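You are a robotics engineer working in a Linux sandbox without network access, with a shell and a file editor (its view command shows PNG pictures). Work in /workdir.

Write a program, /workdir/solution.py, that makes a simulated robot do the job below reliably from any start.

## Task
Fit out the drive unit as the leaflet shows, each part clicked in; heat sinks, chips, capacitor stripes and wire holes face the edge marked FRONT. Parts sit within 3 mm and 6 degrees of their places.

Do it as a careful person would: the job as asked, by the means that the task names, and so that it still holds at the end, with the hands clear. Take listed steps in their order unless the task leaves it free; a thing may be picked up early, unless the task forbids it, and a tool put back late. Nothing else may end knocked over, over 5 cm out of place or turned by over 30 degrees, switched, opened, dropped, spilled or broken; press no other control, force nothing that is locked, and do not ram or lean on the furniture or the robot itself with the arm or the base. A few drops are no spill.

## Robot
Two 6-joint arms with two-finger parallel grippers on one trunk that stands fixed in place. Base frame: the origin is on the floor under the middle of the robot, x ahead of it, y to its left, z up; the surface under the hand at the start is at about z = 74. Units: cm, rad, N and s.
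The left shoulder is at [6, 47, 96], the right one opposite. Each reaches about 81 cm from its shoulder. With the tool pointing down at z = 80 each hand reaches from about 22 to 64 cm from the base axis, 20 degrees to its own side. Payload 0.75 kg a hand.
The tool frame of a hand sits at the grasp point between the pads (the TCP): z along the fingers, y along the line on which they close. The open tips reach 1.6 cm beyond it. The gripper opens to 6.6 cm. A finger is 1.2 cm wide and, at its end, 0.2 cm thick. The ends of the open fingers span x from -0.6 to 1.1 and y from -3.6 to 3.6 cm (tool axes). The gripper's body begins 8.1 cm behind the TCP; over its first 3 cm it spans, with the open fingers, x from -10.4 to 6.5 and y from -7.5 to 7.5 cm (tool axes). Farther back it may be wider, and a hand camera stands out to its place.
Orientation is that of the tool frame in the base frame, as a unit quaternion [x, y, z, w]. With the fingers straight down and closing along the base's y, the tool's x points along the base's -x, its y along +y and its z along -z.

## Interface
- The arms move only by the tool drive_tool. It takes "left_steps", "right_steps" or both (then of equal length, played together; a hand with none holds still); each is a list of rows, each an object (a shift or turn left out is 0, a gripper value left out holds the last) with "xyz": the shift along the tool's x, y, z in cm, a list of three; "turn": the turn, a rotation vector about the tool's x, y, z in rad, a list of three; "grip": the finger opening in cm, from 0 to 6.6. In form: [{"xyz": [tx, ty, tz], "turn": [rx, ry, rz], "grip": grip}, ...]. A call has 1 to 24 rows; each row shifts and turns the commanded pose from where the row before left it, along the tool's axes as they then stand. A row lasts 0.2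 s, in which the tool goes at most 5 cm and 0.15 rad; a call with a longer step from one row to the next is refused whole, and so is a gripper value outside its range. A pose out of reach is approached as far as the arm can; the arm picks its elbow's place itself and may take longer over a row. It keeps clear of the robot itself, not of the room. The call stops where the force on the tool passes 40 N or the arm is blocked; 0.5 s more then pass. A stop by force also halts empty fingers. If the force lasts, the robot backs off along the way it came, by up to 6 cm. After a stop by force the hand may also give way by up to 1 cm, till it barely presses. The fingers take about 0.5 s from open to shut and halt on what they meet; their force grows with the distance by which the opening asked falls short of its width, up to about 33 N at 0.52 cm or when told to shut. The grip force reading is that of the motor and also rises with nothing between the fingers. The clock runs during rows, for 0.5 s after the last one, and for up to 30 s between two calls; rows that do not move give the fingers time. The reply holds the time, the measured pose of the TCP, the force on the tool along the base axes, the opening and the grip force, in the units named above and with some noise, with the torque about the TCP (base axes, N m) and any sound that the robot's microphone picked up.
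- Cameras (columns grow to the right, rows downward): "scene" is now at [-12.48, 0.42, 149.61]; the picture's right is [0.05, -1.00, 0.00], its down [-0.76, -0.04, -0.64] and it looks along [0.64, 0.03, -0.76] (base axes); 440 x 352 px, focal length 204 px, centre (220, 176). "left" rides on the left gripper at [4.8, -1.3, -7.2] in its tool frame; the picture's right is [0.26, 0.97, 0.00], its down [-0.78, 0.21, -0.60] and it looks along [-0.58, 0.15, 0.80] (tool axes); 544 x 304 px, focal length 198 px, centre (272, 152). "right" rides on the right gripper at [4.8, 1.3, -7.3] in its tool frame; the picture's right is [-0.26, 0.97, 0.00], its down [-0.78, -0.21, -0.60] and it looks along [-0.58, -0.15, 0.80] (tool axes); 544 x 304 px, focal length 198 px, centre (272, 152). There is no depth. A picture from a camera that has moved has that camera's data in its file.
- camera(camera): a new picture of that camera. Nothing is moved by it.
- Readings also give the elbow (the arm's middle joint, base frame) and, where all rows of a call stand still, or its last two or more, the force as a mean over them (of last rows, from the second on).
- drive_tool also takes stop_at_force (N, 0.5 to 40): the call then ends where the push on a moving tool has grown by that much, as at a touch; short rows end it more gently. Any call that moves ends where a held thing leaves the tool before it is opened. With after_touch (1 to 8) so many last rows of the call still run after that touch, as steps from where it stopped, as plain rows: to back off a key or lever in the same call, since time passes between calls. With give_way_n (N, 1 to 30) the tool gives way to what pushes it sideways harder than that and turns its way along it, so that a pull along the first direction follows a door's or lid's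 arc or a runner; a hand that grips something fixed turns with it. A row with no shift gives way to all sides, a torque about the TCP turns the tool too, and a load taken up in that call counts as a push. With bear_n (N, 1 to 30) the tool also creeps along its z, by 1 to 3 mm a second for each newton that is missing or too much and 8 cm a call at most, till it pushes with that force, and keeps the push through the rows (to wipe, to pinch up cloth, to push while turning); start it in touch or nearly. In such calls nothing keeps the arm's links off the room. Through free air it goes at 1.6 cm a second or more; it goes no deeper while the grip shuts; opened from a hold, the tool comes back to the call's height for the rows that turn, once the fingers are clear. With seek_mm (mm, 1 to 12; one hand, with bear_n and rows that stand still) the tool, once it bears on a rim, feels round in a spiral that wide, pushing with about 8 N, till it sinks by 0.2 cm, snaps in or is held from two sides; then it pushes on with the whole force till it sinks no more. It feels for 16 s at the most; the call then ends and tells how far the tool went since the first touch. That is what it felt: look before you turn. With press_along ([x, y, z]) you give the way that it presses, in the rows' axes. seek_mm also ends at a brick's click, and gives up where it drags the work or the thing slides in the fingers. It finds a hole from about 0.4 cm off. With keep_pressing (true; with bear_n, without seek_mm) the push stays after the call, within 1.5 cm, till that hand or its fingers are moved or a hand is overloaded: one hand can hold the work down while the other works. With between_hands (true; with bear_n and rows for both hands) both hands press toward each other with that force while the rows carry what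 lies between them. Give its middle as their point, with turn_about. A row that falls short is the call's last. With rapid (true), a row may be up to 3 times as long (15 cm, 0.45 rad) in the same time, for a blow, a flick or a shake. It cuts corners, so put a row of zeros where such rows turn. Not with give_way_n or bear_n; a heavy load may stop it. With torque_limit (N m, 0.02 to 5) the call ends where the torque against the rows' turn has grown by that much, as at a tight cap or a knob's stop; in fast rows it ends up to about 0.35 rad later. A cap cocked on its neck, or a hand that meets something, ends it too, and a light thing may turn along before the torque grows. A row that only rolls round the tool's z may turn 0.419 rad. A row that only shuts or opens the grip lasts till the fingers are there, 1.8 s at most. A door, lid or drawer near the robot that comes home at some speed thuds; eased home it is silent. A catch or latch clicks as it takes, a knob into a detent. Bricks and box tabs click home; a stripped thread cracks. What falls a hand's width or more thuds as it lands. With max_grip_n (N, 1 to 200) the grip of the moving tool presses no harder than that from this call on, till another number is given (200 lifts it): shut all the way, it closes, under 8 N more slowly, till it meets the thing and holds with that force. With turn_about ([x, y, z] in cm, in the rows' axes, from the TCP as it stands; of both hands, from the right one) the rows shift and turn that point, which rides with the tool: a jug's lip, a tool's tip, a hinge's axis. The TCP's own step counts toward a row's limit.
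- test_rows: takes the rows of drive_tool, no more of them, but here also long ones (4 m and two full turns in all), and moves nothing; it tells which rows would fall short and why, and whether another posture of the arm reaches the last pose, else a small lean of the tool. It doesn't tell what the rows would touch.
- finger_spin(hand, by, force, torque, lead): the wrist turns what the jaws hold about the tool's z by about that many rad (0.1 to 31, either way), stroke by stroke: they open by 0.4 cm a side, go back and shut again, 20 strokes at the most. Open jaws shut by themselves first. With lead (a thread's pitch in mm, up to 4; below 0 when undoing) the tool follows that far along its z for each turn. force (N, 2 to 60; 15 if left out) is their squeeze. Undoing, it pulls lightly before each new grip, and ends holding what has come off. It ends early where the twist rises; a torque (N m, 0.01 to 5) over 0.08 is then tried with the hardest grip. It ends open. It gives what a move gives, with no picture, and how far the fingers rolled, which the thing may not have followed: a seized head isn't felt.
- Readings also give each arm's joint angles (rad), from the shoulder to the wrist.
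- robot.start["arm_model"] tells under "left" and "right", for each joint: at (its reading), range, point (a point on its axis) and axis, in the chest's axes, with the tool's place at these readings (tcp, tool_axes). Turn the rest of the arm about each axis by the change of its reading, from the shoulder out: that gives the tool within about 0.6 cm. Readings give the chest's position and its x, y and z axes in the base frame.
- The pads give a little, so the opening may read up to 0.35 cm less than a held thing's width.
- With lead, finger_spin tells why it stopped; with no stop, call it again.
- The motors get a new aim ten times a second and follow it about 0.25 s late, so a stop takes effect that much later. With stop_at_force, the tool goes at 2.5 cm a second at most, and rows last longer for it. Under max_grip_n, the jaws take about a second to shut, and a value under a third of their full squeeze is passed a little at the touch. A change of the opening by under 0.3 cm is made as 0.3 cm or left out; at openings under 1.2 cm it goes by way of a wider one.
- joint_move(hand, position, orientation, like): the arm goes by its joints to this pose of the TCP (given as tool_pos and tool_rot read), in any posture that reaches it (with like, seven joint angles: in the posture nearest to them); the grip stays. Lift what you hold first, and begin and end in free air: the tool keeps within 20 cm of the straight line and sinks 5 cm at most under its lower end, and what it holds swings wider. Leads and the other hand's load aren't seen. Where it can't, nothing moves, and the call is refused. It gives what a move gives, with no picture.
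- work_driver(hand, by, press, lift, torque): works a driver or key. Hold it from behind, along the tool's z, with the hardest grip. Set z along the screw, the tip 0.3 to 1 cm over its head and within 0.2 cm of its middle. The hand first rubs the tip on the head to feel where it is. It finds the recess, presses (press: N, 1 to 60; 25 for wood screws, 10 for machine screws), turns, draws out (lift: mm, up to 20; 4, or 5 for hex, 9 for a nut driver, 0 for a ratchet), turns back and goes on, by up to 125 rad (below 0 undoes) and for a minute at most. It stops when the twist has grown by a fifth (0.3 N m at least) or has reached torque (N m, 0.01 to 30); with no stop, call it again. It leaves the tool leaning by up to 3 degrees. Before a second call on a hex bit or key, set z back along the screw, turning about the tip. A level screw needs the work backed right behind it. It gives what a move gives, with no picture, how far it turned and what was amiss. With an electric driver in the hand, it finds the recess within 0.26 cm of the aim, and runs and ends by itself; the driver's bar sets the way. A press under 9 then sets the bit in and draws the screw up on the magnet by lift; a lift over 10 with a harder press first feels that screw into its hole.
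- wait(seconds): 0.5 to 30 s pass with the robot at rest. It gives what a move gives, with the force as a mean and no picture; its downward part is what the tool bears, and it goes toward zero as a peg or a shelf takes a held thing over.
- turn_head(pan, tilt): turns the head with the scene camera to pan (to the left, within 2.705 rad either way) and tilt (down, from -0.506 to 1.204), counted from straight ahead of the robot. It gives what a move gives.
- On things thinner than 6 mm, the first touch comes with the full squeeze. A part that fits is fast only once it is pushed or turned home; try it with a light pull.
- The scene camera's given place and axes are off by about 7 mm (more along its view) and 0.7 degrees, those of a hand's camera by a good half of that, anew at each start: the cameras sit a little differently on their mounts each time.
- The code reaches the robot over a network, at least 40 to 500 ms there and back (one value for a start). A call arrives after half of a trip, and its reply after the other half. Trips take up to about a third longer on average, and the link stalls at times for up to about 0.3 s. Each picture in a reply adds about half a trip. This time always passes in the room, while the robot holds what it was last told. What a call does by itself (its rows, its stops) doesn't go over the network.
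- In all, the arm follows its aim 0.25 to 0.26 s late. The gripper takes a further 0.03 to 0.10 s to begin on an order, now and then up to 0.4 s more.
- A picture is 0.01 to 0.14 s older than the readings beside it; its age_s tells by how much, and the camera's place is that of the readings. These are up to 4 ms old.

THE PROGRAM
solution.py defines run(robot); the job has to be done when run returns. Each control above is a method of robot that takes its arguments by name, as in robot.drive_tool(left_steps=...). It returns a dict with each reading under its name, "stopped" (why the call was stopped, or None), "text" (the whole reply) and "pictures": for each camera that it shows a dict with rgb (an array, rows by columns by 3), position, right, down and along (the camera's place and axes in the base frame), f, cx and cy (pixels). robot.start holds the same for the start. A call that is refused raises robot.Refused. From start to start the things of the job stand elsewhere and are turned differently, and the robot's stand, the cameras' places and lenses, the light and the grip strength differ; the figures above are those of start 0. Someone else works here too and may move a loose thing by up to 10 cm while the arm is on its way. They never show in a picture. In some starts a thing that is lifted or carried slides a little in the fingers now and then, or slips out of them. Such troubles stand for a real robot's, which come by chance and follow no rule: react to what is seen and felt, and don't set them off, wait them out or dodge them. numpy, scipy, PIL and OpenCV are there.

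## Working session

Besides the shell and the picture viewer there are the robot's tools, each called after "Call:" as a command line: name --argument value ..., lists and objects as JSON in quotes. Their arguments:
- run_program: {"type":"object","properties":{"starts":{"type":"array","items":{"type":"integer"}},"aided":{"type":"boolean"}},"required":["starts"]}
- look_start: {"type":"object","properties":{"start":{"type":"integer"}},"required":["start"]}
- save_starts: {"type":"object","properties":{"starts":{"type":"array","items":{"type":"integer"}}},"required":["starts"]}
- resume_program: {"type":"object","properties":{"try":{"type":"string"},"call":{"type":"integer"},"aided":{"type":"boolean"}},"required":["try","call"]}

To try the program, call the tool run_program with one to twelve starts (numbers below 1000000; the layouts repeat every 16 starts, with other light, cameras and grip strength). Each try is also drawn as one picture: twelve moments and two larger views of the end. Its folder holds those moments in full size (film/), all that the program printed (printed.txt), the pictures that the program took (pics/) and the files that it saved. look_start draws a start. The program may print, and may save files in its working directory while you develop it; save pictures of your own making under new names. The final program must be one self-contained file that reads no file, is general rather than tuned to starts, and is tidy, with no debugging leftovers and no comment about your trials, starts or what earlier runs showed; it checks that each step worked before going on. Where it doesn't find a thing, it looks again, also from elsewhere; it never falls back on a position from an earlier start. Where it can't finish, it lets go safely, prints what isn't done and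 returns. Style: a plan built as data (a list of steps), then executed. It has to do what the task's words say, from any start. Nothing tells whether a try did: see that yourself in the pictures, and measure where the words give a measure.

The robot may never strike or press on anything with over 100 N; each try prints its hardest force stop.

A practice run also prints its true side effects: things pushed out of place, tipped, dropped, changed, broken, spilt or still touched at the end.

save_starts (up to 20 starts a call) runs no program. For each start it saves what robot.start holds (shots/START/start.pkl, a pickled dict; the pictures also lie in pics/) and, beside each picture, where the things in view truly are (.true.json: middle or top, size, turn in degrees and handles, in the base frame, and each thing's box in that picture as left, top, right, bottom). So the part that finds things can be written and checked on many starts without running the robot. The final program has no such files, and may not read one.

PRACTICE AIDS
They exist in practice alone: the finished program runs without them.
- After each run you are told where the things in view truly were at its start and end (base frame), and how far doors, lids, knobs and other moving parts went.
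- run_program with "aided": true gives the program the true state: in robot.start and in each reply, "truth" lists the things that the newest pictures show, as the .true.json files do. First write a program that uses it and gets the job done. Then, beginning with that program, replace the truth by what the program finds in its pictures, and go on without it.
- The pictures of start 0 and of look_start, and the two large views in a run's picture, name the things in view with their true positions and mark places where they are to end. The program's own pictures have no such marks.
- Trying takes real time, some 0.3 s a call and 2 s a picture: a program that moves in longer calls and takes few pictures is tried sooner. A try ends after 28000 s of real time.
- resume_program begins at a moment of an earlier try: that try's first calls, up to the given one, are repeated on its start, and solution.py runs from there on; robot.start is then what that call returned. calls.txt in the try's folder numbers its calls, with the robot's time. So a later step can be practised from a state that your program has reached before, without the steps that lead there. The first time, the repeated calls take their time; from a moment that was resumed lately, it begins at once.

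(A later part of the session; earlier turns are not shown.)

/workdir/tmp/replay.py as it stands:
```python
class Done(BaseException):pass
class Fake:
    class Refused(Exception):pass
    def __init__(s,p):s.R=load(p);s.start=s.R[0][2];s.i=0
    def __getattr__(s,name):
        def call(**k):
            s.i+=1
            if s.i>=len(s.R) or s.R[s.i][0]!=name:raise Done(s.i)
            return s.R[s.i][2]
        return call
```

```bash
cd /workdir && cat src/h_plan.py src/i_work.py tmp/dev.py
```

```text
# ---------------------------------------------------------------- choosing grips and routes

# Tool poses in a part's frame, the widths that the fingers meet and what speaks against each grip.
Grips = namedtuple('Grips', 'poses widths costs')
SET_DOWN, HAND_OVER = 2.5, 3.0


def some(grips, which):
    return Grips(*(field[which] for field in grips))


def pinches_of(kind):
    """Where a part can be pinched: the line on which the fingers close, the point, the width and a cost."""
    (x, y, z), middle = kind.shape.high - kind.shape.low, kind.shape.middle
    if kind.sort == 'card':
        return [(Y, (0, middle[1], 3.9), y, 0), (X, (0, 0, 4.0), x, 2.5), (Z, (0, 0, z / 2), z, 3)] + [
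            (Y, (side * 1.6, middle[1], height), y, cost) for side in (-1, 1) for height, cost in ((3.9, 0.8), (2.8, 1.2))]
    if kind.sort == 'relay':
        return [(X, (0, 0, 2.5), x, 0), (Y, (0, 0, 2.5), y, 0.1), (X, (0, 0, 1.4), x, 0.5), (Y, (0, 0, 1.4), y, 0.5)]
    if kind.sort == 'capacitor':
        return [(rot_z(a * DEG) @ X, (0, 0, 2.6), x, 0) for a in range(0, 180, 30)] + [(X, (0, 0, 1.1), x, 1), (Z, middle, z, 1)]
    if kind.sort == 'choke':
        return [(rot_z(a * DEG) @ X, (0, 0, 1.75), 2.7, 0.5 * (a % 90 > 0)) for a in range(0, 180, 45)] + [(Z, middle, z, 2)]
    if kind.sort == 'fuse':
        return [(Y, (0, 0, 2.45), y, 0), (X, (0, 0, 2.25), x, 0.3), (Z, (0.8, 0, z / 2), z, 3)]
    return [(Y, (0, 0, 1.8), y, 0), (X, (0, 0, 1.8), x, 0.1), (Z, middle, z, 1)]


@lru_cache(None)
def grips_of(name):
    kind, grips = KINDS[name], []
    for line, point, width, cost in pinches_of(kind):
        for angle, flip in itertools.product(np.arange(0, 360, 7.5) * DEG, (1, -1)):
            along = rot_of(line * angle) @ (X if line[2] else -Z)
            rot = np.c_[np.cross(flip * line, along), flip * line, along]
            for depth in (0.5, 0.2, -0.05) if kind.sort == 'fuse' else (0.5, -0.05) if cost > 2 else (0.5,):
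                grips.append((pose_of(point + depth * along - rot @ TIP, rot), width, cost + 0.5 - depth))
    return Grips(*map(np.array, zip(*grips)))


def backed_off(poses, by=BACK_OFF):
    """Tool poses drawn back halfway between along the fingers and straight up."""
    way = Z - poses[..., :3, 2]
    return poses_of(poses[..., :3, 3] + by * way / (norm(way, axis=-1, keepdims=True) + 1e-9), poses[..., :3, :3])


def opening(widths, spare):
    return np.minimum(widths + spare, OPEN)


def squeeze(room, least, enough, most):
    """A cost that grows up to most as the room shrinks from enough to least, and is endless below that."""
    return np.where(room < least, np.inf, most * ((enough - room) / (enough - least)).clip(0) ** 2)


def inverses(poses):
    rots = np.swapaxes(poses[..., :3, :3], -1, -2)
    return poses_of(-(rots @ poses[..., :3, 3:])[..., 0], rots)


def finger_gaps(poses, widths, others):
    """How far fingers at these poses and widths stay from those of a hand at the origin, as both open and shut."""
    gaps = []
    for spare in (0, 1.2):
        x, y, z, _ = placed(poses, hand_balls(1, widths + spare, TIPS)).T
        back, out = 1.6 - z, np.abs(y) - others / 2
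        sides = [-back, x - 0.735 - 0.22 * back, -0.215 - 0.333 * back - x, out - 0.75 - 0.403 * back, -out]
        gaps.append(np.max(sides, 0).min(0, initial=np.inf))
    return np.minimum(*gaps)


def sharing_costs(side, givers, takers):
    """What speaks against two hands holding a part at once, for each pair of grips."""
    costs = np.full((len(givers.poses), len(takers.poses)), np.inf, 'f')
    bodies = placed(takers.poses, hand_balls(-side, 0, BODY))
    for row, pose, width in zip(costs, givers.poses, givers.widths):
        room = gap_between(bodies, placed(pose, hand_balls(side, 0, BODY)))
        able = np.flatnonzero((room > 1) & (takers.poses[:, :3, 2] @ pose[:3, 2] < 0.45))
        relative, widths = inverse(pose) @ takers.poses[able], takers.widths[able]
        tips = np.minimum(finger_gaps(relative, widths, width), finger_gaps(inverses(relative), width, widths))
        row[able] = squeeze(room[able], 1, 4, 1) + squeeze(tips, 0.3, 0.9, 3)
    return costs


class Planner:
    """Finds the cheapest way for a part into its socket: directly, by setting it down or by handing it over."""

    def __init__(self, body, step, whim=0.0):
        self.body, self.room, self.kind = body, body.room, KINDS[step.part]
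        grips = grips_of(step.part)
        self.grips = grips._replace(costs=grips.costs + whim * body.chance.random(len(grips.costs)))
        self.seats = self.room.board @ seat_of(step) @ twins_of(self.kind)
        self.boxes, self.tables = self.room.boxes(), {}

    @cached_property
    def rests(self):
        """Poses in which the part can be set down on a free spot."""
        grid = np.array([(x, y, TABLE + 1, 0) for x in range(29, 56, 2) for y in range(-40, 41, 2)])
        grid = grid[clearance([box for box in self.boxes if box is not BENCH], grid[:, None], 5) > 4.2, :3]
        spots = np.unique(cdist([(32, 0), (46, 0), (32, 14), (32, -14), (36, 30)], grid[:, :2]).argmin(1))
        shape, sort = self.kind.shape, self.kind.sort
        faces = [FACES[2], FACES[4]] if sort in ('card', 'fuse') else FACES[:1] if sort == 'capacitor' else [FACES[0], FACES[2], FACES[3]]
        rots = [rot_z(yaw * DEG) @ face for face in faces for yaw in range(0, 360, 30)]
        return np.array([pose_of((*spot[:2], TABLE - ((shape.quads - shape.middle) @ rot[2]).min()) - rot @ shape.middle, rot)
                         for spot in grid[spots] for rot in rots])

    def stances(self, arm, grips, places, boxes, lean, which=np.s_[:]):
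        """What speaks against each grip (columns) on the part in each place (rows)."""
        poses = (places[:, None] @ grips.poses).reshape(-1, 4, 4)
        costs = np.full(len(poses), np.inf)
        able = np.flatnonzero(poses[:, 2, 2] < -0.2)
        able = able[slack(arm.joints_for(poses[able])) > 0]
        poses, widths = poses[able], grips.widths[able % len(grips.widths)]
        way = np.array([poses, backed_off(poses, 2), backed_off(poses), pose_of(LIFT * Z) @ poses])
        joints = arm.joints_for(way)
        hands = placed(way, hand_balls(arm.side, opening(widths, 0.7), which))
        low = hands[0, :, :, 2] - hands[0, :, :, 3] - TABLE
        things = [box for box in boxes if box is not BENCH]
        costs[able] = (lean * np.arccos(-poses[:, 2, 2].clip(-1)) ** 2 + 0.4 * poses[:, 2, :3] @ arm.mount[:3, 2] + 0.4
                       + squeeze(slack(joints).min(0), -0.03, 0.2, 1) + squeeze(-np.ptp(joints, axis=0).max(-1), -1, -0.4, 1)
                       + squeeze(low.min(1), 0.05, 0.3, 0.5) + squeeze(low[:, BODY].min(1), 0, 2, 0.7)
                       + squeeze(clearance(things, hands, 0.7).min(0), -0.35, 0.7, 5)
                       + squeeze(clearance(boxes, link_balls(arm, joints[0]), 1.5), 0, 1.5, 1))
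        return costs.reshape(len(places), -1)

    def options(self, arm, grips, changes):
        """Per grip the costs of finishing by way of each seat, each rest and each grip of the other hand."""
        sights = (grips.poses @ arm.mount)[:, :3, 3] - self.kind.shape.middle
        foot_hidden = squeeze(norm(sights[:, :2], axis=1) / norm(sights, axis=1), 0, 0.45, 2)
        tables = [(self.stances(arm, grips, self.seats, self.boxes, 2.5) + foot_hidden).T]
        if changes:
            again = np.min([(self.resting(hand, self.grips) + self.finishing(hand, changes - 1)).min(1) for hand in self.body.arms], 0)
            tables.append(SET_DOWN + self.resting(arm, grips).T + again + 10 * (self.kind.sort == 'card'))
            later = self.finishing(self.body.other(arm), changes - 1)
            best = np.argsort(later)[:min(np.isfinite(later).sum(), 160)]
            tables.append(np.full((len(grips.poses), len(later)), np.inf))
            tables[2][:, best] = HAND_OVER + later[best] + sharing_costs(-arm.side, some(self.grips, best), grips).T
        return [table + grips.costs[:, None] for table in tables]

    def resting(self, arm, grips):
        if grips is not self.grips or arm not in self.tables:
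            costs = self.stances(arm, grips, self.rests, self.boxes, 1.0, np.s_[:17])
            return self.tables.setdefault(arm, costs) if grips is self.grips else costs
        return self.tables[arm]

    def finishing(self, arm, changes):
        if (arm, changes) not in self.tables:
            self.tables[arm, changes] = np.hstack(self.options(arm, self.grips, changes)).min(1)
        return self.tables[arm, changes]

    def pick_cost(self, part, arm, pose, grip):
        return self.stances(arm, Grips(*(np.array([field]) for field in grip)), pose[None], self.room.boxes(part), 1.0)[0, 0]

    def best_pick(self, parts, skews=(0,)):
        """The part to take, the arm, by how much the shutting fingers have to turn the part, and the grip."""
        picks = []
        for part, arm in itertools.product(parts, self.body.arms):
            poses = np.array([part.turned(skew) for skew in skews])
            costs = self.stances(arm, self.grips, poses, self.room.boxes(part), 1.0)
            picks += [(part, arm, skew, row + 2 * (skew != 0) + 10 * abs(skew)) for skew, row in zip(skews, costs)]
        if len(skews) == 1 and min(costs.min() for *_, costs in picks) > 3.5:
            return self.best_pick(parts, np.arange(-36, 37, 9) * DEG)
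        for changes in range(3):
            totals = np.array([costs + self.finishing(arm, changes) for _, arm, _, costs in picks])
            if totals.min() < 4 + 5 * changes:
                break
        if np.isinf(totals.min()):
            raise Setback('no grip on it leads to its socket')
        which, grip = np.unravel_index(totals.argmin(), totals.shape)
        LOG(' plan', changes, totals.min(), 'pick', picks[which][3][grip], 'skew', picks[which][2] / DEG, picks[which][1].name, gname(self.grips, grip))  #D
        return *picks[which][:3], some(self.grips, grip)

    def best_move(self, arm, regrip):
        """What to do with the part in a hand: 'seat' or 'rest' with its pose there, or 'pass' with that and a grip."""
        grip = Grips(inverse(arm.hold), arm.gap + 0.1, 0)
        held = Grips(*(np.array([field]) for field in grip))
        for changes in range(3):
            costs = np.hstack(self.options(arm, held, changes))[0]
            costs[:len(self.seats)] += 12 * regrip
            for i in np.argsort(costs)[:12]:
                if costs[i] >= (3.5, 8.5, np.inf)[changes]:
                    break
                LOG(' move', changes, costs[i], i)  #D
                if i < len(self.seats):
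                    return 'seat', inverse(self.room.board) @ self.seats[i]
                i -= len(self.seats)
                if i < len(self.rests):
                    return 'rest', self.rests[i]
                taken = some(self.grips, i - len(self.rests))
                pose = self.meeting(arm, grip, taken)
                if pose is not None:
                    return 'pass', pose, taken
        return 'rest', self.any_rest(arm)

    def any_rest(self, arm):
        """A pose in which the held part touches the mat at a free spot, with the fingers pointing down."""
        spot = min(self.rests[:, :3, 3], key=lambda spot: abs(norm(spot[:2] - arm.shoulder[:2]) - 42))
        pose = pose_of(spot, DOWN @ arm.hold[:3, :3])
        return shifted(pose, (TABLE - carry(pose, self.kind.shape.quads)[..., 2].min()) * Z)

    def meeting(self, giver, given, taken):
        """A pose of the part in which both hands reach their grips, or None."""
        chance, taker, count = self.body.chance, self.body.other(giver), 9000
        poses = poses_of(chance.uniform((26, -24, 81), (50, 24, 96), (count, 3)), Rotation.from_quat(chance.normal(size=(count, 4))).as_matrix())
        for spread in (1, 0.4, 0):
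            costs = np.zeros(len(poses))
            for arm, grip, back in ((giver, given, 0), (taker, taken, 0), (giver, given, BACK_OFF), (taker, taken, BACK_OFF)):
                hands = poses @ grip.poses @ pose_of(-back * Z)
                joints = arm.joints_for(hands)
                able = slack(joints) > 0.05
                poses, hands, joints = poses[able], hands[able], joints[able]
                balls = np.concatenate([placed(hands, hand_balls(arm.side, 3, np.s_[:17])), link_balls(arm, joints)], 1)
                costs = (costs[able] + squeeze(slack(joints), 0, 0.4, 1) + 0.03 * (joints[:, [3, 5]] ** 2).sum(1)
                         + squeeze(clearance(self.boxes + [CLUTTER], balls, 4), 2, 4, 0.5))
            middles = poses[:, :3, :3] @ self.kind.shape.middle + poses[:, :3, 3]
            costs += (0.05 * (middles[:, 2] - TABLE) + 0.2 * (4 - self.room.off_board(middles)).clip(0, 6)
                      + squeeze(clearance(self.boxes + [CLUTTER], placed(poses, part_balls(self.kind.shape))), 2, 3, 0.5))
            if not np.isfinite(costs).any():
                return None
            best = poses[np.argsort(costs)[:10]]
            nudges = chance.normal(0, spread, (80, 1, 6)) * (np.arange(80) > 0)[:, None, None]
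            poses = (best @ poses_of(3 * nudges[..., :3], Rotation.from_rotvec(0.2 * nudges[:, 0, 3:]).as_matrix()[:, None])).reshape(-1, 4, 4)
        LOG(' meeting', costs.min(), best[0][:3, 3])  #D
        return best[0]


# ---------------------------------------------------------------- doing the work

TRIES = 12
EMPTY = 0.08
ROUND = ('capacitor', 'choke')


def centred(kind, hold, grip):
    """A part's pose in the hand once the pads have squared it up and brought it to their middle."""
    line = hold[:3, :3] @ grip.poses[:3, 1]
    if kind.sort in ROUND and abs(grip.poses[2, 1]) < 0.5:
        line = Y - hold[1, 2] * hold[:3, 2]
    axis = carry(grip.poses, TIP - 0.5 * Z)
    point = carry(hold, axis)
    return pose_of(point * (1, 0, 1), rot_of(np.cross(line, Y))) @ pose_of(-point) @ hold


class Fitter:
    """Carries out the steps of the plan."""

    def __init__(self, robot):
        self.room = Room()
        self.body = Body(robot, self.room)
        self.eyes = Eyes(self.body)
        self.presses = 0

    def go(self, arm, pose, grip=None):
        """Travels to a pose, with the other arm out of the way."""
        self.body.park(self.body.other(arm))
        self.body.travel(arm, pose, grip)

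    def take(self, arm, part, pose, grip, excess):
        """Shuts the fingers on a part that is at a pose; tells whether their opening fits it."""
        self.body.grip(arm, 0)
        LOG('  shut', arm.gap, grip.widths, dstep(inverse(grip.poses), inverse(arm.pose) @ pose))  #D
        if not max(EMPTY, 0.6 * grip.widths - 0.6) < arm.gap < grip.widths + excess:
            return False
        arm.part, arm.hold, self.presses = part, centred(part.kind, inverse(arm.pose) @ pose, grip), 0
        return True

    def let_go(self, arm, away, spare=0.8):
        """Opens the fingers a little and draws the hand back to a pose."""
        arm.part = None
        self.body.grip(arm, opening(arm.gap, spare + 0.1))
        self.body.glide(arm, away)

    def check_hold(self, arm, spread=1.0):
        """Looks at the part in a hand, follows it if it has slid and raises if it is gone."""
        if arm.gap < EMPTY:
            raise Setback(f'the {arm.part.name} left the fingers')
        view, part = self.eyes.view(arm), arm.part
        pose = inverse(arm.mount) @ arm.hold
        about = adjoint(pose_of(0.5 * Z - TIP) @ arm.hold)
        swivel = 0.07 if part.kind.sort in ROUND else 0.025
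        firm, loose = (about.T @ np.diag(np.array(spreads) ** -2.0) @ about for spreads in (
            spread * np.array([0.1, 0.04, 0.1, 0.01, swivel, 0.01]), (0.5, 0.1, 0.5, 0.02, 0.2, 0.02)))
        fit = Fit(view, part.shape, pose, (2, 2, 2, 1, 1), firm)
        starts = [pose] + [stepped(pose, np.linalg.solve(about, (0, 0, 0, 0, turn, 0))) for turn in (-0.15, 0.15)]
        starts.append(slide(view, part.shape, pose, 2, 24)[1])
        slid = max((Fit(view, part.shape, start, (4, 4, 2, 2, 2), loose, pose) for start in starts), key=Fit.evidence)
        slid = Fit(view, part.shape, slid.pose, (2, 1, 1), loose, pose)
        LOG('  hold', arm.gap, 'firm', fit.match, round(fit.evidence()), dstep(pose, fit.pose), 'loose', slid.match, round(slid.evidence()), dstep(pose, slid.pose))  #D
        if slid.evidence() > 1.1 * max(fit.evidence(), 0) + 50:
            LOG('  SLID')  #D
            fit = slid
        view.im = overlay(view, part.shape, fit.pose); SAVE('hold', view.im)  #D
        if fit.match > 0.3:
            arm.hold = arm.mount @ fit.pose
        return view

    def pick(self, planner, planned, arm, skew, grip):
        body, cost = self.body, planner.pick_cost(planned, arm, planned.turned(skew), grip)
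        self.go(arm, backed_off(planned.turned(skew) @ grip.poses), opening(grip.widths, 3.5))
        part = self.eyes.read(self.eyes.view(arm), planned)
        if not part:
            self.eyes.lost.append(planned.middle)
            raise Setback(f'the {planned.name} is not where it was')
        if len(part.rivals) > 1 and part.looks < 4:
            return self.eyes.make_sure(part)
        pose = min(part.turned(skew) @ twins_of(part.kind), key=lambda twin: apart(twin, planned.turned(skew))[1])
        LOG('  cost', cost, planner.pick_cost(part, arm, pose, grip), 'sunk', part.sunk)  #D
        if not part.like(planned, 0.15, 1) or norm(part.middle - planned.middle) > 1.5:
            return None
        if planner.pick_cost(part, arm, pose, grip) > cost + 0.3 * part.looks:
            return None
        spares = np.array([1.6, 1.3, 1.0, 0.7]) + 3 * abs(skew)
        boxes = [box for box in self.room.boxes(part) if box is not BENCH]
        room = clearance(boxes, placed(backed_off(pose @ grip.poses, 0.3), hand_balls(arm.side, opening(grip.widths, spares))))
        gap = opening(grip.widths, spares[np.argmax(np.minimum(room, 0.5) + spares / 5 * (room > 0.2))])
        pose = shifted(pose, -part.sunk * Z)
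        goal = pose @ grip.poses
        body.glide(arm, backed_off(goal, 2.6), grip=gap)
        body.settle(arm, backed_off(goal, 2.3), within=(0.15, 0.15, 0.6), moves=2)
        body.settle(arm, goal)
        if not self.take(arm, part, pose, grip, 0.5):
            body.grip(arm, gap)
            raise Setback(f'the fingers missed the {part.name}')
        self.room.parts.remove(part)
        if not body.lift(arm):
            self.let_go(arm, backed_off(goal))
            raise Setback(f'the {part.name} does not come up')
        return self.check_hold(arm, 1 + 20 * abs(skew))

    def set_down(self, arm, pose):
        body, part = self.body, arm.part
        self.go(arm, shifted(pose @ inverse(arm.hold), LIFT * Z))
        self.check_hold(arm, 0.4)
        body.settle(arm, shifted(pose @ inverse(arm.hold), 0.8 * Z), within=(1, 1, 0.6), moves=2)
        body.press(arm, arm.hold[:3, 3], np.r_[carry(arm.pose, arm.hold[:3, 3])[:2], pose[2, 3]], -1, 4)
        rested = self.room.lying(part.name, pose_of((arm.pose @ arm.hold)[:3, 3], pose[:3, :3]))
        rested.score, rested.rivals = 1.0, [rested]
        self.room.add(rested)
        self.let_go(arm, backed_off(arm.pose), 1.4)

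    def hand_over(self, giver, pose, grip):
        body, taker = self.body, self.body.other(giver)
        self.go(giver, pose @ inverse(giver.hold))
        self.check_hold(giver, 0.4)
        part, hand, away = giver.part, giver.pose, pose_of(-BACK_OFF * Z)
        shape = hand_shape(giver.gap, 5, part, giver.hold)
        body.travel(taker, hand @ giver.hold @ grip.poses @ away, opening(grip.widths, 3.0))
        for spread, back in ((0.6, 2.5), (0.2, 0)):
            view = self.eyes.view(taker, offer=True)
            expected = inverse(view.pose) @ hand
            prior = belief(np.eye(3), spread, 0.03 * spread)
            fit = max((Fit(view, shape, start, (2, 2, 2, 1, 1), prior, expected)
                       for start in (expected, slide(view, shape, expected, 2, 50 * spread)[1])), key=Fit.evidence)
            LOG('  offered', fit.match, dstep(expected, fit.pose)); SAVE('offer', overlay(view, shape, fit.pose))  #D
            if fit.match < 0.4:
                raise Setback(f'the {taker.name} hand does not make out the {part.name}')
            hand = view.pose @ fit.pose
            goal = hand @ giver.hold @ grip.poses @ pose_of(-back * Z)
            body.glide(taker, goal, grip=opening(grip.widths, 1.3))
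            body.settle(taker, goal, within=np.full(3, 0.12 + 0.08 * back), moves=4)
        if giver.gap < EMPTY or not self.take(taker, part, hand @ giver.hold, grip, 0.04):
            self.let_go(taker, taker.pose @ away, max(grip.widths - taker.gap, 0) + 1.2)
            raise Setback(f'the {taker.name} hand missed the {part.name}')
        self.let_go(giver, giver.pose @ away, 1.2)
        body.park(giver)
        self.check_hold(taker, 1.5)

    def insert(self, arm, seat, step):
        body, rim = self.body, KINDS[step.part].socket.top - FLOOR
        self.go(arm, shifted(self.room.board @ seat @ inverse(arm.hold), LIFT * Z))
        for height, within in ((1.9, (0.3, 0.3, 0.7)), (0.8, (0.15, 0.15, 0.5))):
            pose = self.eyes.keep_board(view := self.check_hold(arm, 0.4)) @ seat
            SAVE('hold', overlay(view, board_shape(self.room.filled), view.fit.pose, im=view.im, col=(255, 255, 0)))  #D
            over = shifted(pose @ inverse(arm.hold), (rim + height) * Z)
            if norm((over - arm.pose)[:2, 3]) > 1:
                body.glide(arm, shifted(over, (arm.pose - over)[2, 3] * Z))
            body.settle(arm, over, arm.hold[:3, 3], within)
        LOG('  over', dstep(pose, arm.pose @ arm.hold))  #D
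        aside = body.chance.normal(0, 0.1, 3) * (1, 1, 0) * (self.presses > 1)
        self.presses += 1
        clicked = body.press(arm, arm.hold[:3, 3], pose[:3, 3] + aside, rim, min(20 + 4 * self.presses, 30))
        LOG('  SEEN', step.part, clicked, dstep(pose, arm.pose @ arm.hold), 'lean', np.arccos(-arm.pose[2, 2]) / DEG, truly(step, arm))  #D
        if not clicked and body.lift(arm):
            raise Setback(f'the {step.part} did not click in')
        if not clicked and (arm.pose @ arm.hold - pose)[2, 3] > 0.35:
            raise Setback(f'the {step.part} is jammed')
        self.room.filled += (step,)
        self.let_go(arm, backed_off(arm.pose))

    def advance(self, step, whim):
        """Does the next thing that brings a step nearer to its end; tells whether it is done."""
        arm = next((arm for arm in self.body.arms if arm.part), None)
        if arm:
            move, *details = Planner(self.body, step, whim).best_move(arm, self.presses >= 3)
            {'seat': partial(self.insert, step=step), 'rest': self.set_down, 'pass': self.hand_over}[move](arm, *details)
        else:
            self.eyes.search(step.part)
            parts = [part for part in self.room.parts if part.name == step.part]
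            if not parts:
                raise Setback(f'no {step.part} is in sight')
            planner = Planner(self.body, step, whim)
            self.pick(planner, *planner.best_pick(parts))
        return step in self.room.filled

    def recover(self):
        """Notes a part that has been lost, and draws the hands back from each other and from the bench."""
        body = self.body
        for arm in body.arms:
            if arm.part and arm.gap < EMPTY:
                place = carry(arm.pose, TIP)
                self.eyes.lost.append(np.r_[place[:2], self.room.heights(place[None]) + 1])
                arm.part = None
        for arm in sorted(body.arms, key=lambda arm: bool(arm.part)):
            low = TABLE + 8 - carry(arm.pose, TIP)[2]
            with suppress(Setback):
                if apart(arm.pose, body.other(arm).pose)[0] < 7:
                    body.glide(arm, arm.pose @ pose_of(-BACK_OFF * Z))
                elif low > 1:
                    body.glide(arm, shifted(arm.pose, low * Z) if arm.part else backed_off(arm.pose, low + 1))

    def persist(self, attempt):
        """Repeats an attempt, with more variety after each setback, until it tells that it is done."""
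        setbacks = 0
        for _ in range(4 * TRIES):
            try:
                if attempt(0.4 * setbacks):
                    return True
            except Setback as setback:
                print(setback)
                LOG('SETBACK', setback)  #D
                self.recover()
                setbacks += 1
                if setbacks == TRIES:
                    break
        return False

    def prepare(self, _):
        if self.eyes.scene is None:
            self.eyes.get_bearings()
        self.eyes.search()
        return True

    def clear_away(self, _):
        """Puts down what is still held and takes the hands out of the way."""
        for arm in self.body.arms:
            if arm.part:
                step = next(step for step in PLAN if step.part == arm.part.name)
                self.set_down(arm, Planner(self.body, step).any_rest(arm))
            self.body.park(arm, OPEN)
        return True


def run(robot):
    robot = record(robot)  #D
    fitter = Fitter(robot)
    if fitter.persist(fitter.prepare):
        for step in PLAN:
            LOG('STEP', step, 'cpu', time.process_time())  #D
            if not fitter.persist(partial(fitter.advance, step)):
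                if fitter.persist(fitter.clear_away): continue  #D
                break
    fitter.persist(fitter.clear_away)
    left = [step.part for step in PLAN if step not in fitter.room.filled]
    print('Not fitted: ' + ', '.join(left) if left else 'All parts are clicked in.')
    LOG('END', left, 'cpu', time.process_time())  #D
import pickle,time,os
np.set_printoptions(precision=2,suppress=True,linewidth=200)
class Rec:
    def __init__(s,robot):
        s.r=robot;s.start=robot.start;s.Refused=robot.Refused;s.f=open('rec.pkl','wb');s.n=0;s.last=robot.start;s.seen=list(robot.start.get('truth',[]))
        pickle.dump(('start',{},robot.start),s.f);s.t=0
    def __getattr__(s,name):
        def call(**k):
            r=getattr(s.r,name)(**k);s.n+=1;pickle.dump((name,k,r),s.f);s.f.flush()
            if 'time' in r:s.last=r;s.t=r['time']
            if 'truth' in r:s.truth=r['truth']
            x=[l for l in r.get('text','').split('\n') if l and not l.startswith(('time','left_','right_','chest','head','left joints','right joints','stops so'))]
            if x and name!='camera':LOG('   <<',x)
            return r
        return call
LOGF=None
def LOG(*a):
    global LOGF
    if LOGF is None:LOGF=open('log.txt','w')
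    print('%d %.0f'%(REC.n,REC.t),*[round(float(x),2) if isinstance(x,(float,np.floating)) else x for x in a],file=LOGF,flush=True)
def dstep(a,b):
    s=step_between(a,b);s[3:]/=DEG;return s
def overlay(view,shape,pose,S=2,im=None,col=(255,0,255)):
    if im is None: im=cv2.resize((255*(view.rgb/255.)**.75).astype('uint8'),None,fx=S,fy=S,interpolation=cv2.INTER_CUBIC)
    ids=np.r_[0,shape.patch+1][draw(carry(pose,shape.quads),view.f*S,view.cx*S,view.cy*S,view.width*S,view.height*S)[0]]
    e=(ids!=np.roll(ids,1,0))|(ids!=np.roll(ids,1,1)); im[e]=im[e]*.5+np.array(col)*.5
    return im
def SAVE(name,im):
    os.makedirs('dbg',exist_ok=True);cv2.imwrite(f'dbg/{REC.n:04d}_{name}.jpg',im[...,::-1],[1,88])
def tname(n):
    for a,b in(('two',2),('three',3),('four',4),('five',5)):n=n.replace(a,str(b))
    return n
def gname(G,i=...):
    P=G.poses[i];return 'close%s along%s tip%s'%(P[:3,1].round(1)+0,P[:3,2].round(2)+0,carry(P,TIP).round(1)+0)
def print(*a,**k):
    import builtins
    if not a or not isinstance(a[0],Setback):builtins.print(*a,**k)
def record(robot):
    global REC,TRIES
    TRIES=6
    REC=Rec(robot);return REC
def truly(step,arm):
    if 'truth' not in REC.start:return ''
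    REC.camera(camera=arm.name)
    T=getattr(REC,'truth',[]);b=[t for t in T if t['name']=='drive unit']
    if not b:return ''
    S=inverse(pose_of((*b[0]['centre'][:2],74),rot_z(b[0]['yaw']*DEG))@seat_of(step))
    return [('true',carry(S,t['centre'])-t['size'][2]/2*Z,(t['yaw']-b[0]['yaw']+45)%90-45,t['tilt']) for t in T if tname(t['name'])==step.part and norm(carry(S,t['centre'])[:2])<2]
def freeze(o):
    if isinstance(o,Part):return ('Part',{k:freeze(v) for k,v in o.__dict__.items() if k not in('kind','shape','rivals')},[None if r is o else (r.name,r.pose,r.info,r.score) for r in o.rivals])
    if isinstance(o,(Box,Step)):return (type(o).__name__,tuple(o))
    if isinstance(o,(list,tuple)):return ('list' if isinstance(o,list) else 'tuple',[freeze(x) for x in o])
    return ('raw',o)
SNAPF=None
def SNAP(eyes):
    global SNAPF
    if SNAPF is None:SNAPF=open('snap.pkl','wb')
    b=eyes.body
    pickle.dump((REC.n,[{k:freeze(v) for k,v in o.__dict__.items() if k not in('body','robot','room','arms')} for o in (eyes,b,b.room,*b.arms)]),SNAPF);SNAPF.flush()
```

```bash
cd /workdir && cat tmp/lib.py tmp/hl.py tmp/b8.py tmp/sub.py tmp/mkview.py; ls tmp | tr '\n' ' '; ls runs | tr '\n' ' '; df -h /workdir | tail -1
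```

```text
import os;os.environ["OMP_NUM_THREADS"]=os.environ["OPENBLAS_NUM_THREADS"]="1"
import sys,glob,pickle,time,json,os
sys.path.insert(0,'/workdir/tmp')
for _f in sorted(glob.glob('/workdir/src/[a-z]_*.py')): exec(compile(open(_f).read(),_f,'exec'))
exec(open('/workdir/tmp/dev.py').read())
from mont import mont
from lay import layout
def survey(s):
    d=pickle.load(open(f'/workdir/runs/010_start{s}/survey.pkl','rb'));V=[]
    for x in d['views']:
        v=View.__new__(View);v.__dict__.update(x);v.free=v.free.astype('f');V.append(v)
    return d['board'],d['tray'],V
SUR=(96,98,99,101,102,107,108,109,110,111)
def load(p):
    f=open(p if p.endswith('.pkl') else f'/workdir/runs/{p}/rec.pkl','rb');o=[]
    while True:
        try:o.append(pickle.load(f))
        except (EOFError,pickle.UnpicklingError):return o
def jac(a,q):
    return np.array([np.r_[(a.links(q+d)[2][:3,3]-a.links(q)[2][:3,3]),vector_of(a.links(q+d)[2][:3,:3]@a.links(q)[2][:3,:3].T)] for d in 1e-5*np.eye(6)]).T/1e-5
def thaw(t):
    if t[0]=='Part':
        d={k:thaw(v) for k,v in t[1].items()};p=Part(d['name'],d['pose'],d['info']);p.__dict__.update(d)
        for r in t[2]:
            q=p
            if r:q=Part(*r[:3]);q.score=r[3]
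            p.rivals.append(q)
        return p
    if t[0] in('Box','Step'):return globals()[t[0]](*t[1])
    if t[0] in('list','tuple'):return (list if t[0]=='list' else tuple)(thaw(x) for x in t[1])
    return t[1]
exec(open('/workdir/tmp/replay.py').read())
_C={}
def runof(run):
    if run not in _C:_C.clear();_C[run]=(Fake(run),dict(load(f'/workdir/runs/{run}/snap.pkl')))
    return _C[run]
class _N:n=0;t=0;truth=[]
def restore(run,call):
    """state just before camera call number `call`"""
    global REC
    fake,S=runof(run);fake.i=call-1;F=Fitter(fake);REC=_N();REC.n=call;REC.truth=fake.R[call][2].get('truth',[])
    for o,d in zip((F.eyes,F.body,F.room,*F.body.arms),S[call-1]):o.__dict__.update({k:thaw(v) for k,v in d.items()})
    F.arm=F.body.arms[fake.R[call][1]['camera']=='right']
    return F
def quiet(show=False):
    global LOG,SAVE,SNAP
    SAVE=SNAP=lambda *a:None
    LOG=(lambda *a:print(*[round(float(x),2) if isinstance(x,(float,np.floating)) else x for x in a])) if show else SAVE
exec(open('/workdir/tmp/lib.py').read())
quiet()
def mkarm(g,v):
    a=Arm(g['hand'],g['start']);a.gap=v['gap'];a.mount=v['mount'];a.part=Part(g['step'][0],None,None);return a
def mkview(a,v,mode):
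    w=View(v['pic']);w.pose=v['pose']@a.mount
    if mode==0:w.free=1-grow(a.fingers(w),2)
    else:
        q=hand_shape(a.gap).quads;q=q[(q[:,:,1].mean(1)*a.mount[1,3]>0)&(a.gap<2.6)]
        if len(q):w.free=1-grow((w.draw(carry(inverse(a.mount),q))[0]>0).astype('f'),mode-1)
    return w
def prior_of(hold,kind,s):
    about=adjoint(pose_of(0.5*Z-TIP)@hold);back=np.linalg.inv(about)
    C=back@np.diag(np.array(s)**2)@back.T
    if kind.sort in ROUND:C[5,5]+=(s[0]*.3)**2
    return np.linalg.inv(C)
def report(E):
    for k in E:
        e=np.array(E[k]);print('%-12s'%k,len(e),'mean',e.mean(0),'rms',np.sqrt((e**2).mean(0)),'max',np.abs(e).max(0))
def err(v,hold,shape):
    d=v['centre']-carry(hold,shape.middle);up=v['up'];x=np.cross(Y,up);x/=norm(x)
    sight=carry(hold,shape.middle)-v['mount'][:3,3]
    return [d@x,d[1],d@up,d@sight/norm(sight),v['tilt']-np.arccos(up@hold[:3,2])/DEG]
def sortname(n):return n if 'card' in n else KINDS[n].sort
exec(open('/workdir/tmp/hl.py').read())
G=pickle.load(open('tmp/holds_015.pkl','rb'))
def labelled(paint):
    s=Shape();s.box(0,0,(2.9,.86),1.2,3.3,paint)
    for x in(-.83,.83):s.box(x,0,(.85,.2),0,1.2,'steel')
    for x in(-.26,.26):s.band(oblong(x,0,(.42,.62),3.31),oblong(x,0,(.18,.42),3.31),'hole' if paint=='yellow' else 'white',4)
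    return s.done(.02)
E={}
for g in G:
    if len(g['off'])<2:continue
    name=g['step'][0];ref=g['views'][0]['after'].copy();sh=KINDS[name].shape
    t=[v for v in g['views'][:3] if 'centre' in v and not v['pressed']]
    if t:ref[:3,3]+=t[0]['centre']-carry(ref,sh.middle)
    out=[]
    for mode in range(4):
        part=Part(name,None,None)
        if mode==3 and 'fuse' in name:part.shape=labelled(KINDS[name].paint)
        o=g['off'][0];pose=o['opose']@o['ohold'];ms=[]
        for o,spread in zip(g['off'],(.6,.3)):
            a=mkarm(g,o);w=mkview(a,o,0);exp=inverse(w.pose)@pose;prior=belief(np.eye(3),spread,.015*spread)
            if mode==0:ms.append(0);continue
            c=Shape();c.join(hand_shape(o['ogap'],3,part,o['ohold']),inverse(o['ohold']));c.done()
            s=c if mode==1 else part.shape
            f=max((Fit(w,s,st,(2,2,2,1,1,1),prior,exp) for st in (exp,slide(w,c,exp,2,50*spread)[1],slide(w,part.shape,exp,2,50*spread)[1])),key=Fit.evidence)
            pose=w.pose@f.pose;ms.append(f.match)
        h=inverse(g['shutpose'])@pose;p=carry(inverse(ref),TIP-.5*Z);d=carry(h,p)-(TIP-.5*Z);sw=vector_of(h[:3,:3]@ref[:3,:3].T)[1]/DEG
        out.append('%5.2f %5.2f %4.1f m%.2f %.2f'%(d[0],d[2],sw,*ms));E.setdefault(str((mode,'fuse' in name)),[]).append([d[0],d[2],sw,min(ms)])
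    print(g['run'][9:],g['shut'],name[:7],'T' if t else ' ',' | '.join(out))
report(E)
def sub(p,*pairs):
    s=open('/workdir/'+p).read()
    for a,b in pairs:
        assert a in s,(p,a)
        s=s.replace(a,b)
    open('/workdir/'+p,'w').write(s)

def between(path,a,b,new):
    s=open(path).read();i=s.index(a);j=s.index(b,i) if b else len(s);open(path,'w').write(s[:i]+new+s[j:])
# adds pictures and arm data to holds_RUN.pkl
exec(open('/workdir/tmp/lib.py').read())
quiet();G=pickle.load(open(f'tmp/holds_{sys.argv[1]}.pkl','rb'))
for g in G:
    for v in g['views']:
        F=restore(g['run'],v['n']);a=F.arm;w=F.eyes.view(a)
        v.update(pic=runof(g['run'])[0].R[v['n']][2]['pictures'][a.name],gap=a.gap,mount=a.mount,pose=a.pose)
    g['off']=[]
    for n in g['offers']:
        F=restore(g['run'],n);a=F.arm;o=F.body.other(a);R=runof(g['run'])[0].R
        g['off'].append(dict(n=n,pic=R[n][2]['pictures'][a.name],gap=a.gap,mount=a.mount,pose=a.pose,ogap=o.gap,opose=o.pose,ohold=o.hold))
        a.note(R[g['shut']][2]);g['shutpose']=a.pose
    g['start']={k:x for k,x in runof(g['run'])[0].R[0][2].items() if k.startswith(('left_','right_'))}
pickle.dump(G,open(f'tmp/holds_{sys.argv[1]}.pkl','wb'))
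BP.json D.npy FP.json PP.json a.png a1.py a2.py a3.py a4.py a5.py a6.py a7.py a8.py b.png b1.py b2.py b3.py b4.py b5.py b6.py b7.py b8.py base.py bundle.py c.png chokes.pkl cols.pkl crops.py dev.py dm.py ds.py e1.py exp1.py exp2.py exp3.py f1.py fitboard.py fitboard2.py fitfinger.py fitparts.py fz.py h1.py h2.py hl.py holds_015.pkl kin.py kin2.py kin3.py lay.py lens.py lg.sh lib.py m.png mk.sh mkhold.py mkview.py models.py mont.py mounts.pkl o.png o1 o2 ortho.py parts.py picks.pkl pj.py poses.pkl raw.py replay.py resnap.py room101.pkl room102.pkl room107.pkl room108.pkl room109.pkl room110.pkl room111.pkl room96.pkl room98.pkl room99.pkl sub.py t1.py t2.py t3.py t4.py t5.py t6.py t7.py t8.py t9.py 002_start0 003_start0 004_start7 005_start1 005_start12 005_start15 005_start5 006_start13 006_start7 007_start23 007_start7 008_start7 009_start15 009_start7 010_start100 010_start101 010_start102 010_start105 010_start107 010_start108 010_start109 010_start110 010_start111 010_start96 010_start98 010_start99 011_start1 011_start12 012_start1 013_start1 014_start1 014_start7 015_start1 015_start10 015_start11 015_start4 015_start7 015_start8 /dev/vda        252G  4.8G   77G   6% /
```

```bash
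cd /workdir && sed -i 's/for o,spread in/for o,sp in/; s/np.eye(3),spread,.015\*spread/np.eye(3),sp,.015*sp/; s/50\*spread/50*sp/g' tmp/b8.py && time python3 tmp/b8.py
```

```text
1 477 blue fu T  0.15  0.26 -2.1 m0.00 0.00 |  0.09 -0.15 -0.5 m0.62 0.54 |  0.02  0.01 -2.6 m0.59 0.41 | -0.07  0.13 -2.3 m0.83 0.77
1 522 red fus T -0.13  0.13 -1.0 m0.00 0.00 |  0.39 -0.50 -0.1 m0.50 0.46 |  0.37 -0.42 -1.4 m0.47 0.40 |  0.27 -0.27 -1.1 m0.82 0.77
1 565 yellow  T -0.15 -0.19 -1.3 m0.00 0.00 |  0.29 -0.53 -1.6 m0.64 0.60 |  0.35 -0.64 -1.6 m0.62 0.54 |  0.22 -0.40 -1.8 m0.62 0.57
10 151 power c T -0.02 -0.13  0.8 m0.00 0.00 |  0.04  0.05 -0.0 m0.79 0.77 |  0.03  0.08  0.2 m0.73 0.73 |  0.03  0.08  0.2 m0.73 0.73
10 198 control T -0.03 -0.09 -3.2 m0.00 0.00 | -0.20  0.46 -1.8 m0.71 0.69 | -0.54  0.99 -3.8 m0.56 0.64 | -0.54  0.99 -3.8 m0.56 0.64
10 304 control   -0.33 -0.20 -4.1 m0.00 0.00 |  0.27 -0.97 -6.7 m0.67 0.69 | -0.17  0.37 -4.1 m0.78 0.80 | -0.17  0.37 -4.1 m0.78 0.80
10 321 control T  0.11 -0.01 -2.2 m0.00 0.00 |  0.09 -0.07 -0.2 m0.80 0.78 |  0.11 -0.01 -2.7 m0.67 0.65 |  0.11 -0.01 -2.7 m0.67 0.65
11 277 control   -0.39  0.57 -5.3 m0.00 0.00 |  0.27  0.01 -6.3 m0.63 0.56 |  0.31  0.45 -6.4 m0.77 0.69 |  0.31  0.45 -6.4 m0.77 0.69
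11 289 control T -0.19  0.12  2.0 m0.00 0.00 | -0.59  0.79  1.4 m0.71 0.70 | -0.03  0.17  1.3 m0.81 0.77 | -0.03  0.17  1.3 m0.81 0.77
11 673 blue fu T -0.01  0.22 -1.9 m0.00 0.00 |  0.32 -0.76  0.2 m0.57 0.57 |  0.15 -0.26 -1.9 m0.35 0.37 |  0.11 -0.20 -2.0 m0.77 0.73
11 721 red fus T -0.14  0.15 -1.7 m0.00 0.00 |  0.29 -0.51 -1.3 m0.50 0.45 |  0.04 -0.06 -2.0 m0.50 0.40 | -0.02  0.05 -1.9 m0.82 0.78
11 763 yellow  T  0.23  0.21 -1.4 m0.00 0.00 |  0.14 -0.22 -1.3 m0.77 0.72 |  0.18 -0.25 -1.9 m0.62 0.60 | -0.06  0.08 -1.0 m0.70 0.68
4 163 power c T -0.16 -0.01  0.4 m0.00 0.00 | -0.00  0.00 -0.0 m0.77 0.76 | -0.00  0.02  0.1 m0.71 0.71 | -0.00  0.02  0.1 m0.71 0.71
4 213 control T  0.11  0.13 -0.8 m0.00 0.00 | -0.08  0.36 -0.7 m0.74 0.77 | -0.64  1.31 -1.6 m0.78 0.73 | -0.64  1.31 -1.6 m0.78 0.73
4 506 blue fu T  0.12  0.01 -1.9 m0.00 0.00 |  0.37 -0.94  0.2 m0.73 0.73 |  0.20 -0.10 -2.2 m0.41 0.42 | -0.04  0.11 -1.7 m0.73 0.71
4 655 red fus T  0.01 -0.06  0.3 m0.00 0.00 |  0.10 -0.37  0.5 m0.58 0.51 | -0.05  0.11 -0.0 m0.54 0.37 | -0.20  0.41  0.3 m0.74 0.65
4 704 yellow  T -0.11 -0.07  0.0 m0.00 0.00 |  0.15 -0.45  0.9 m0.68 0.63 |  0.16 -0.21 -0.2 m0.63 0.56 |  0.09 -0.09 -0.1 m0.74 0.69
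7 286 relay T  0.79  0.29  1.6 m0.00 0.00 |  0.10 -0.00 -0.0 m0.78 0.76 |  0.13 -0.02  0.6 m0.76 0.80 |  0.13 -0.02  0.6 m0.76 0.80
7 451 blue fu T  0.48  0.51  1.6 m0.00 0.00 |  0.07 -0.60  1.8 m0.63 0.56 | -0.08 -0.18  1.5 m0.37 0.40 | -0.15 -0.03  1.7 m0.74 0.76
7 555 blue fu   -0.45 -0.40  2.0 m0.00 0.00 |  0.13  0.07  2.7 m0.60 0.58 |  0.11  0.10  2.1 m0.66 0.60 |  0.11  0.11  2.1 m0.67 0.60
7 569 blue fu T -0.50  0.08 -0.6 m0.00 0.00 | -0.11  0.12 -0.9 m0.62 0.57 |  0.27 -0.54 -0.6 m0.48 0.39 | -0.19  0.27 -0.6 m0.66 0.60
7 631 red fus T  0.58  0.47  1.1 m0.00 0.00 |  0.28 -0.61  2.2 m0.65 0.64 |  0.15 -0.30  1.3 m0.45 0.45 |  0.08 -0.13  1.4 m0.77 0.75
7 696 yellow  T  0.43  0.53 -2.0 m0.00 0.00 |  0.37 -0.49 -2.0 m0.65 0.64 |  0.89 -1.18 -2.0 m0.50 0.47 |  0.26 -0.13 -2.2 m0.60 0.60
8 123 power c   -0.04 -0.08  3.9 m0.00 0.00 |  0.06 -0.19  1.3 m0.73 0.79 |  0.02 -0.06  3.2 m0.77 0.90 |  0.02 -0.06  3.2 m0.77 0.90
8 249 control T  0.29  0.25  0.6 m0.00 0.00 |  0.04  0.82  0.6 m0.74 0.72 |  0.09  0.11  1.0 m0.81 0.80 |  0.09  0.11  1.0 m0.81 0.80
8 633 blue fu T -0.20  0.26 -1.0 m0.00 0.00 |  0.15 -0.50  0.8 m0.45 0.49 |  0.19 -0.44 -1.2 m0.34 0.33 | -0.14  0.12 -1.0 m0.59 0.53
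8 686 red fus T  0.31  0.01 -6.6 m0.00 0.00 |  0.29 -0.26 -5.9 m0.46 0.45 |  0.33 -0.28 -6.9 m0.48 0.39 |  0.29 -0.25 -6.6 m0.77 0.72
(0, True)    16 mean [ 0.04  0.13 -1.02  0.  ] rms [0.31 0.28 2.17 0.  ] max [0.58 0.53 6.58 0.  ]
(1, True)    16 mean [ 0.21 -0.42 -0.27  0.57] rms [0.25 0.5  1.98 0.58] max [0.39 0.94 5.89 0.73]
(2, True)    16 mean [ 0.21 -0.29 -1.23  0.44] rms [0.3  0.42 2.35 0.45] max [0.89 1.18 6.86 0.6 ]
(3, True)    16 mean [ 0.03 -0.01 -1.05  0.68] rms [0.17 0.21 2.24 0.69] max [0.29 0.41 6.59 0.78]
(0, False)   11 mean [ 0.01  0.08 -0.58  0.  ] rms [0.31 0.23 2.77 0.  ] max [0.79 0.57 5.34 0.  ]
(1, False)   11 mean [ 0.    0.11 -1.14  0.72] rms [0.23 0.49 2.9  0.72] max [0.59 0.97 6.66 0.78]
(2, False)   11 mean [-0.06  0.31 -1.11  0.72] rms [0.28 0.53 2.96 0.73] max [0.64 1.31 6.44 0.8 ]
(3, False)   11 mean [-0.06  0.31 -1.11  0.72] rms [0.28 0.53 2.96 0.73] max [0.64 1.31 6.44 0.8 ]
real	0m24.115s
user	0m23.100s
sys	0m0.510s
```

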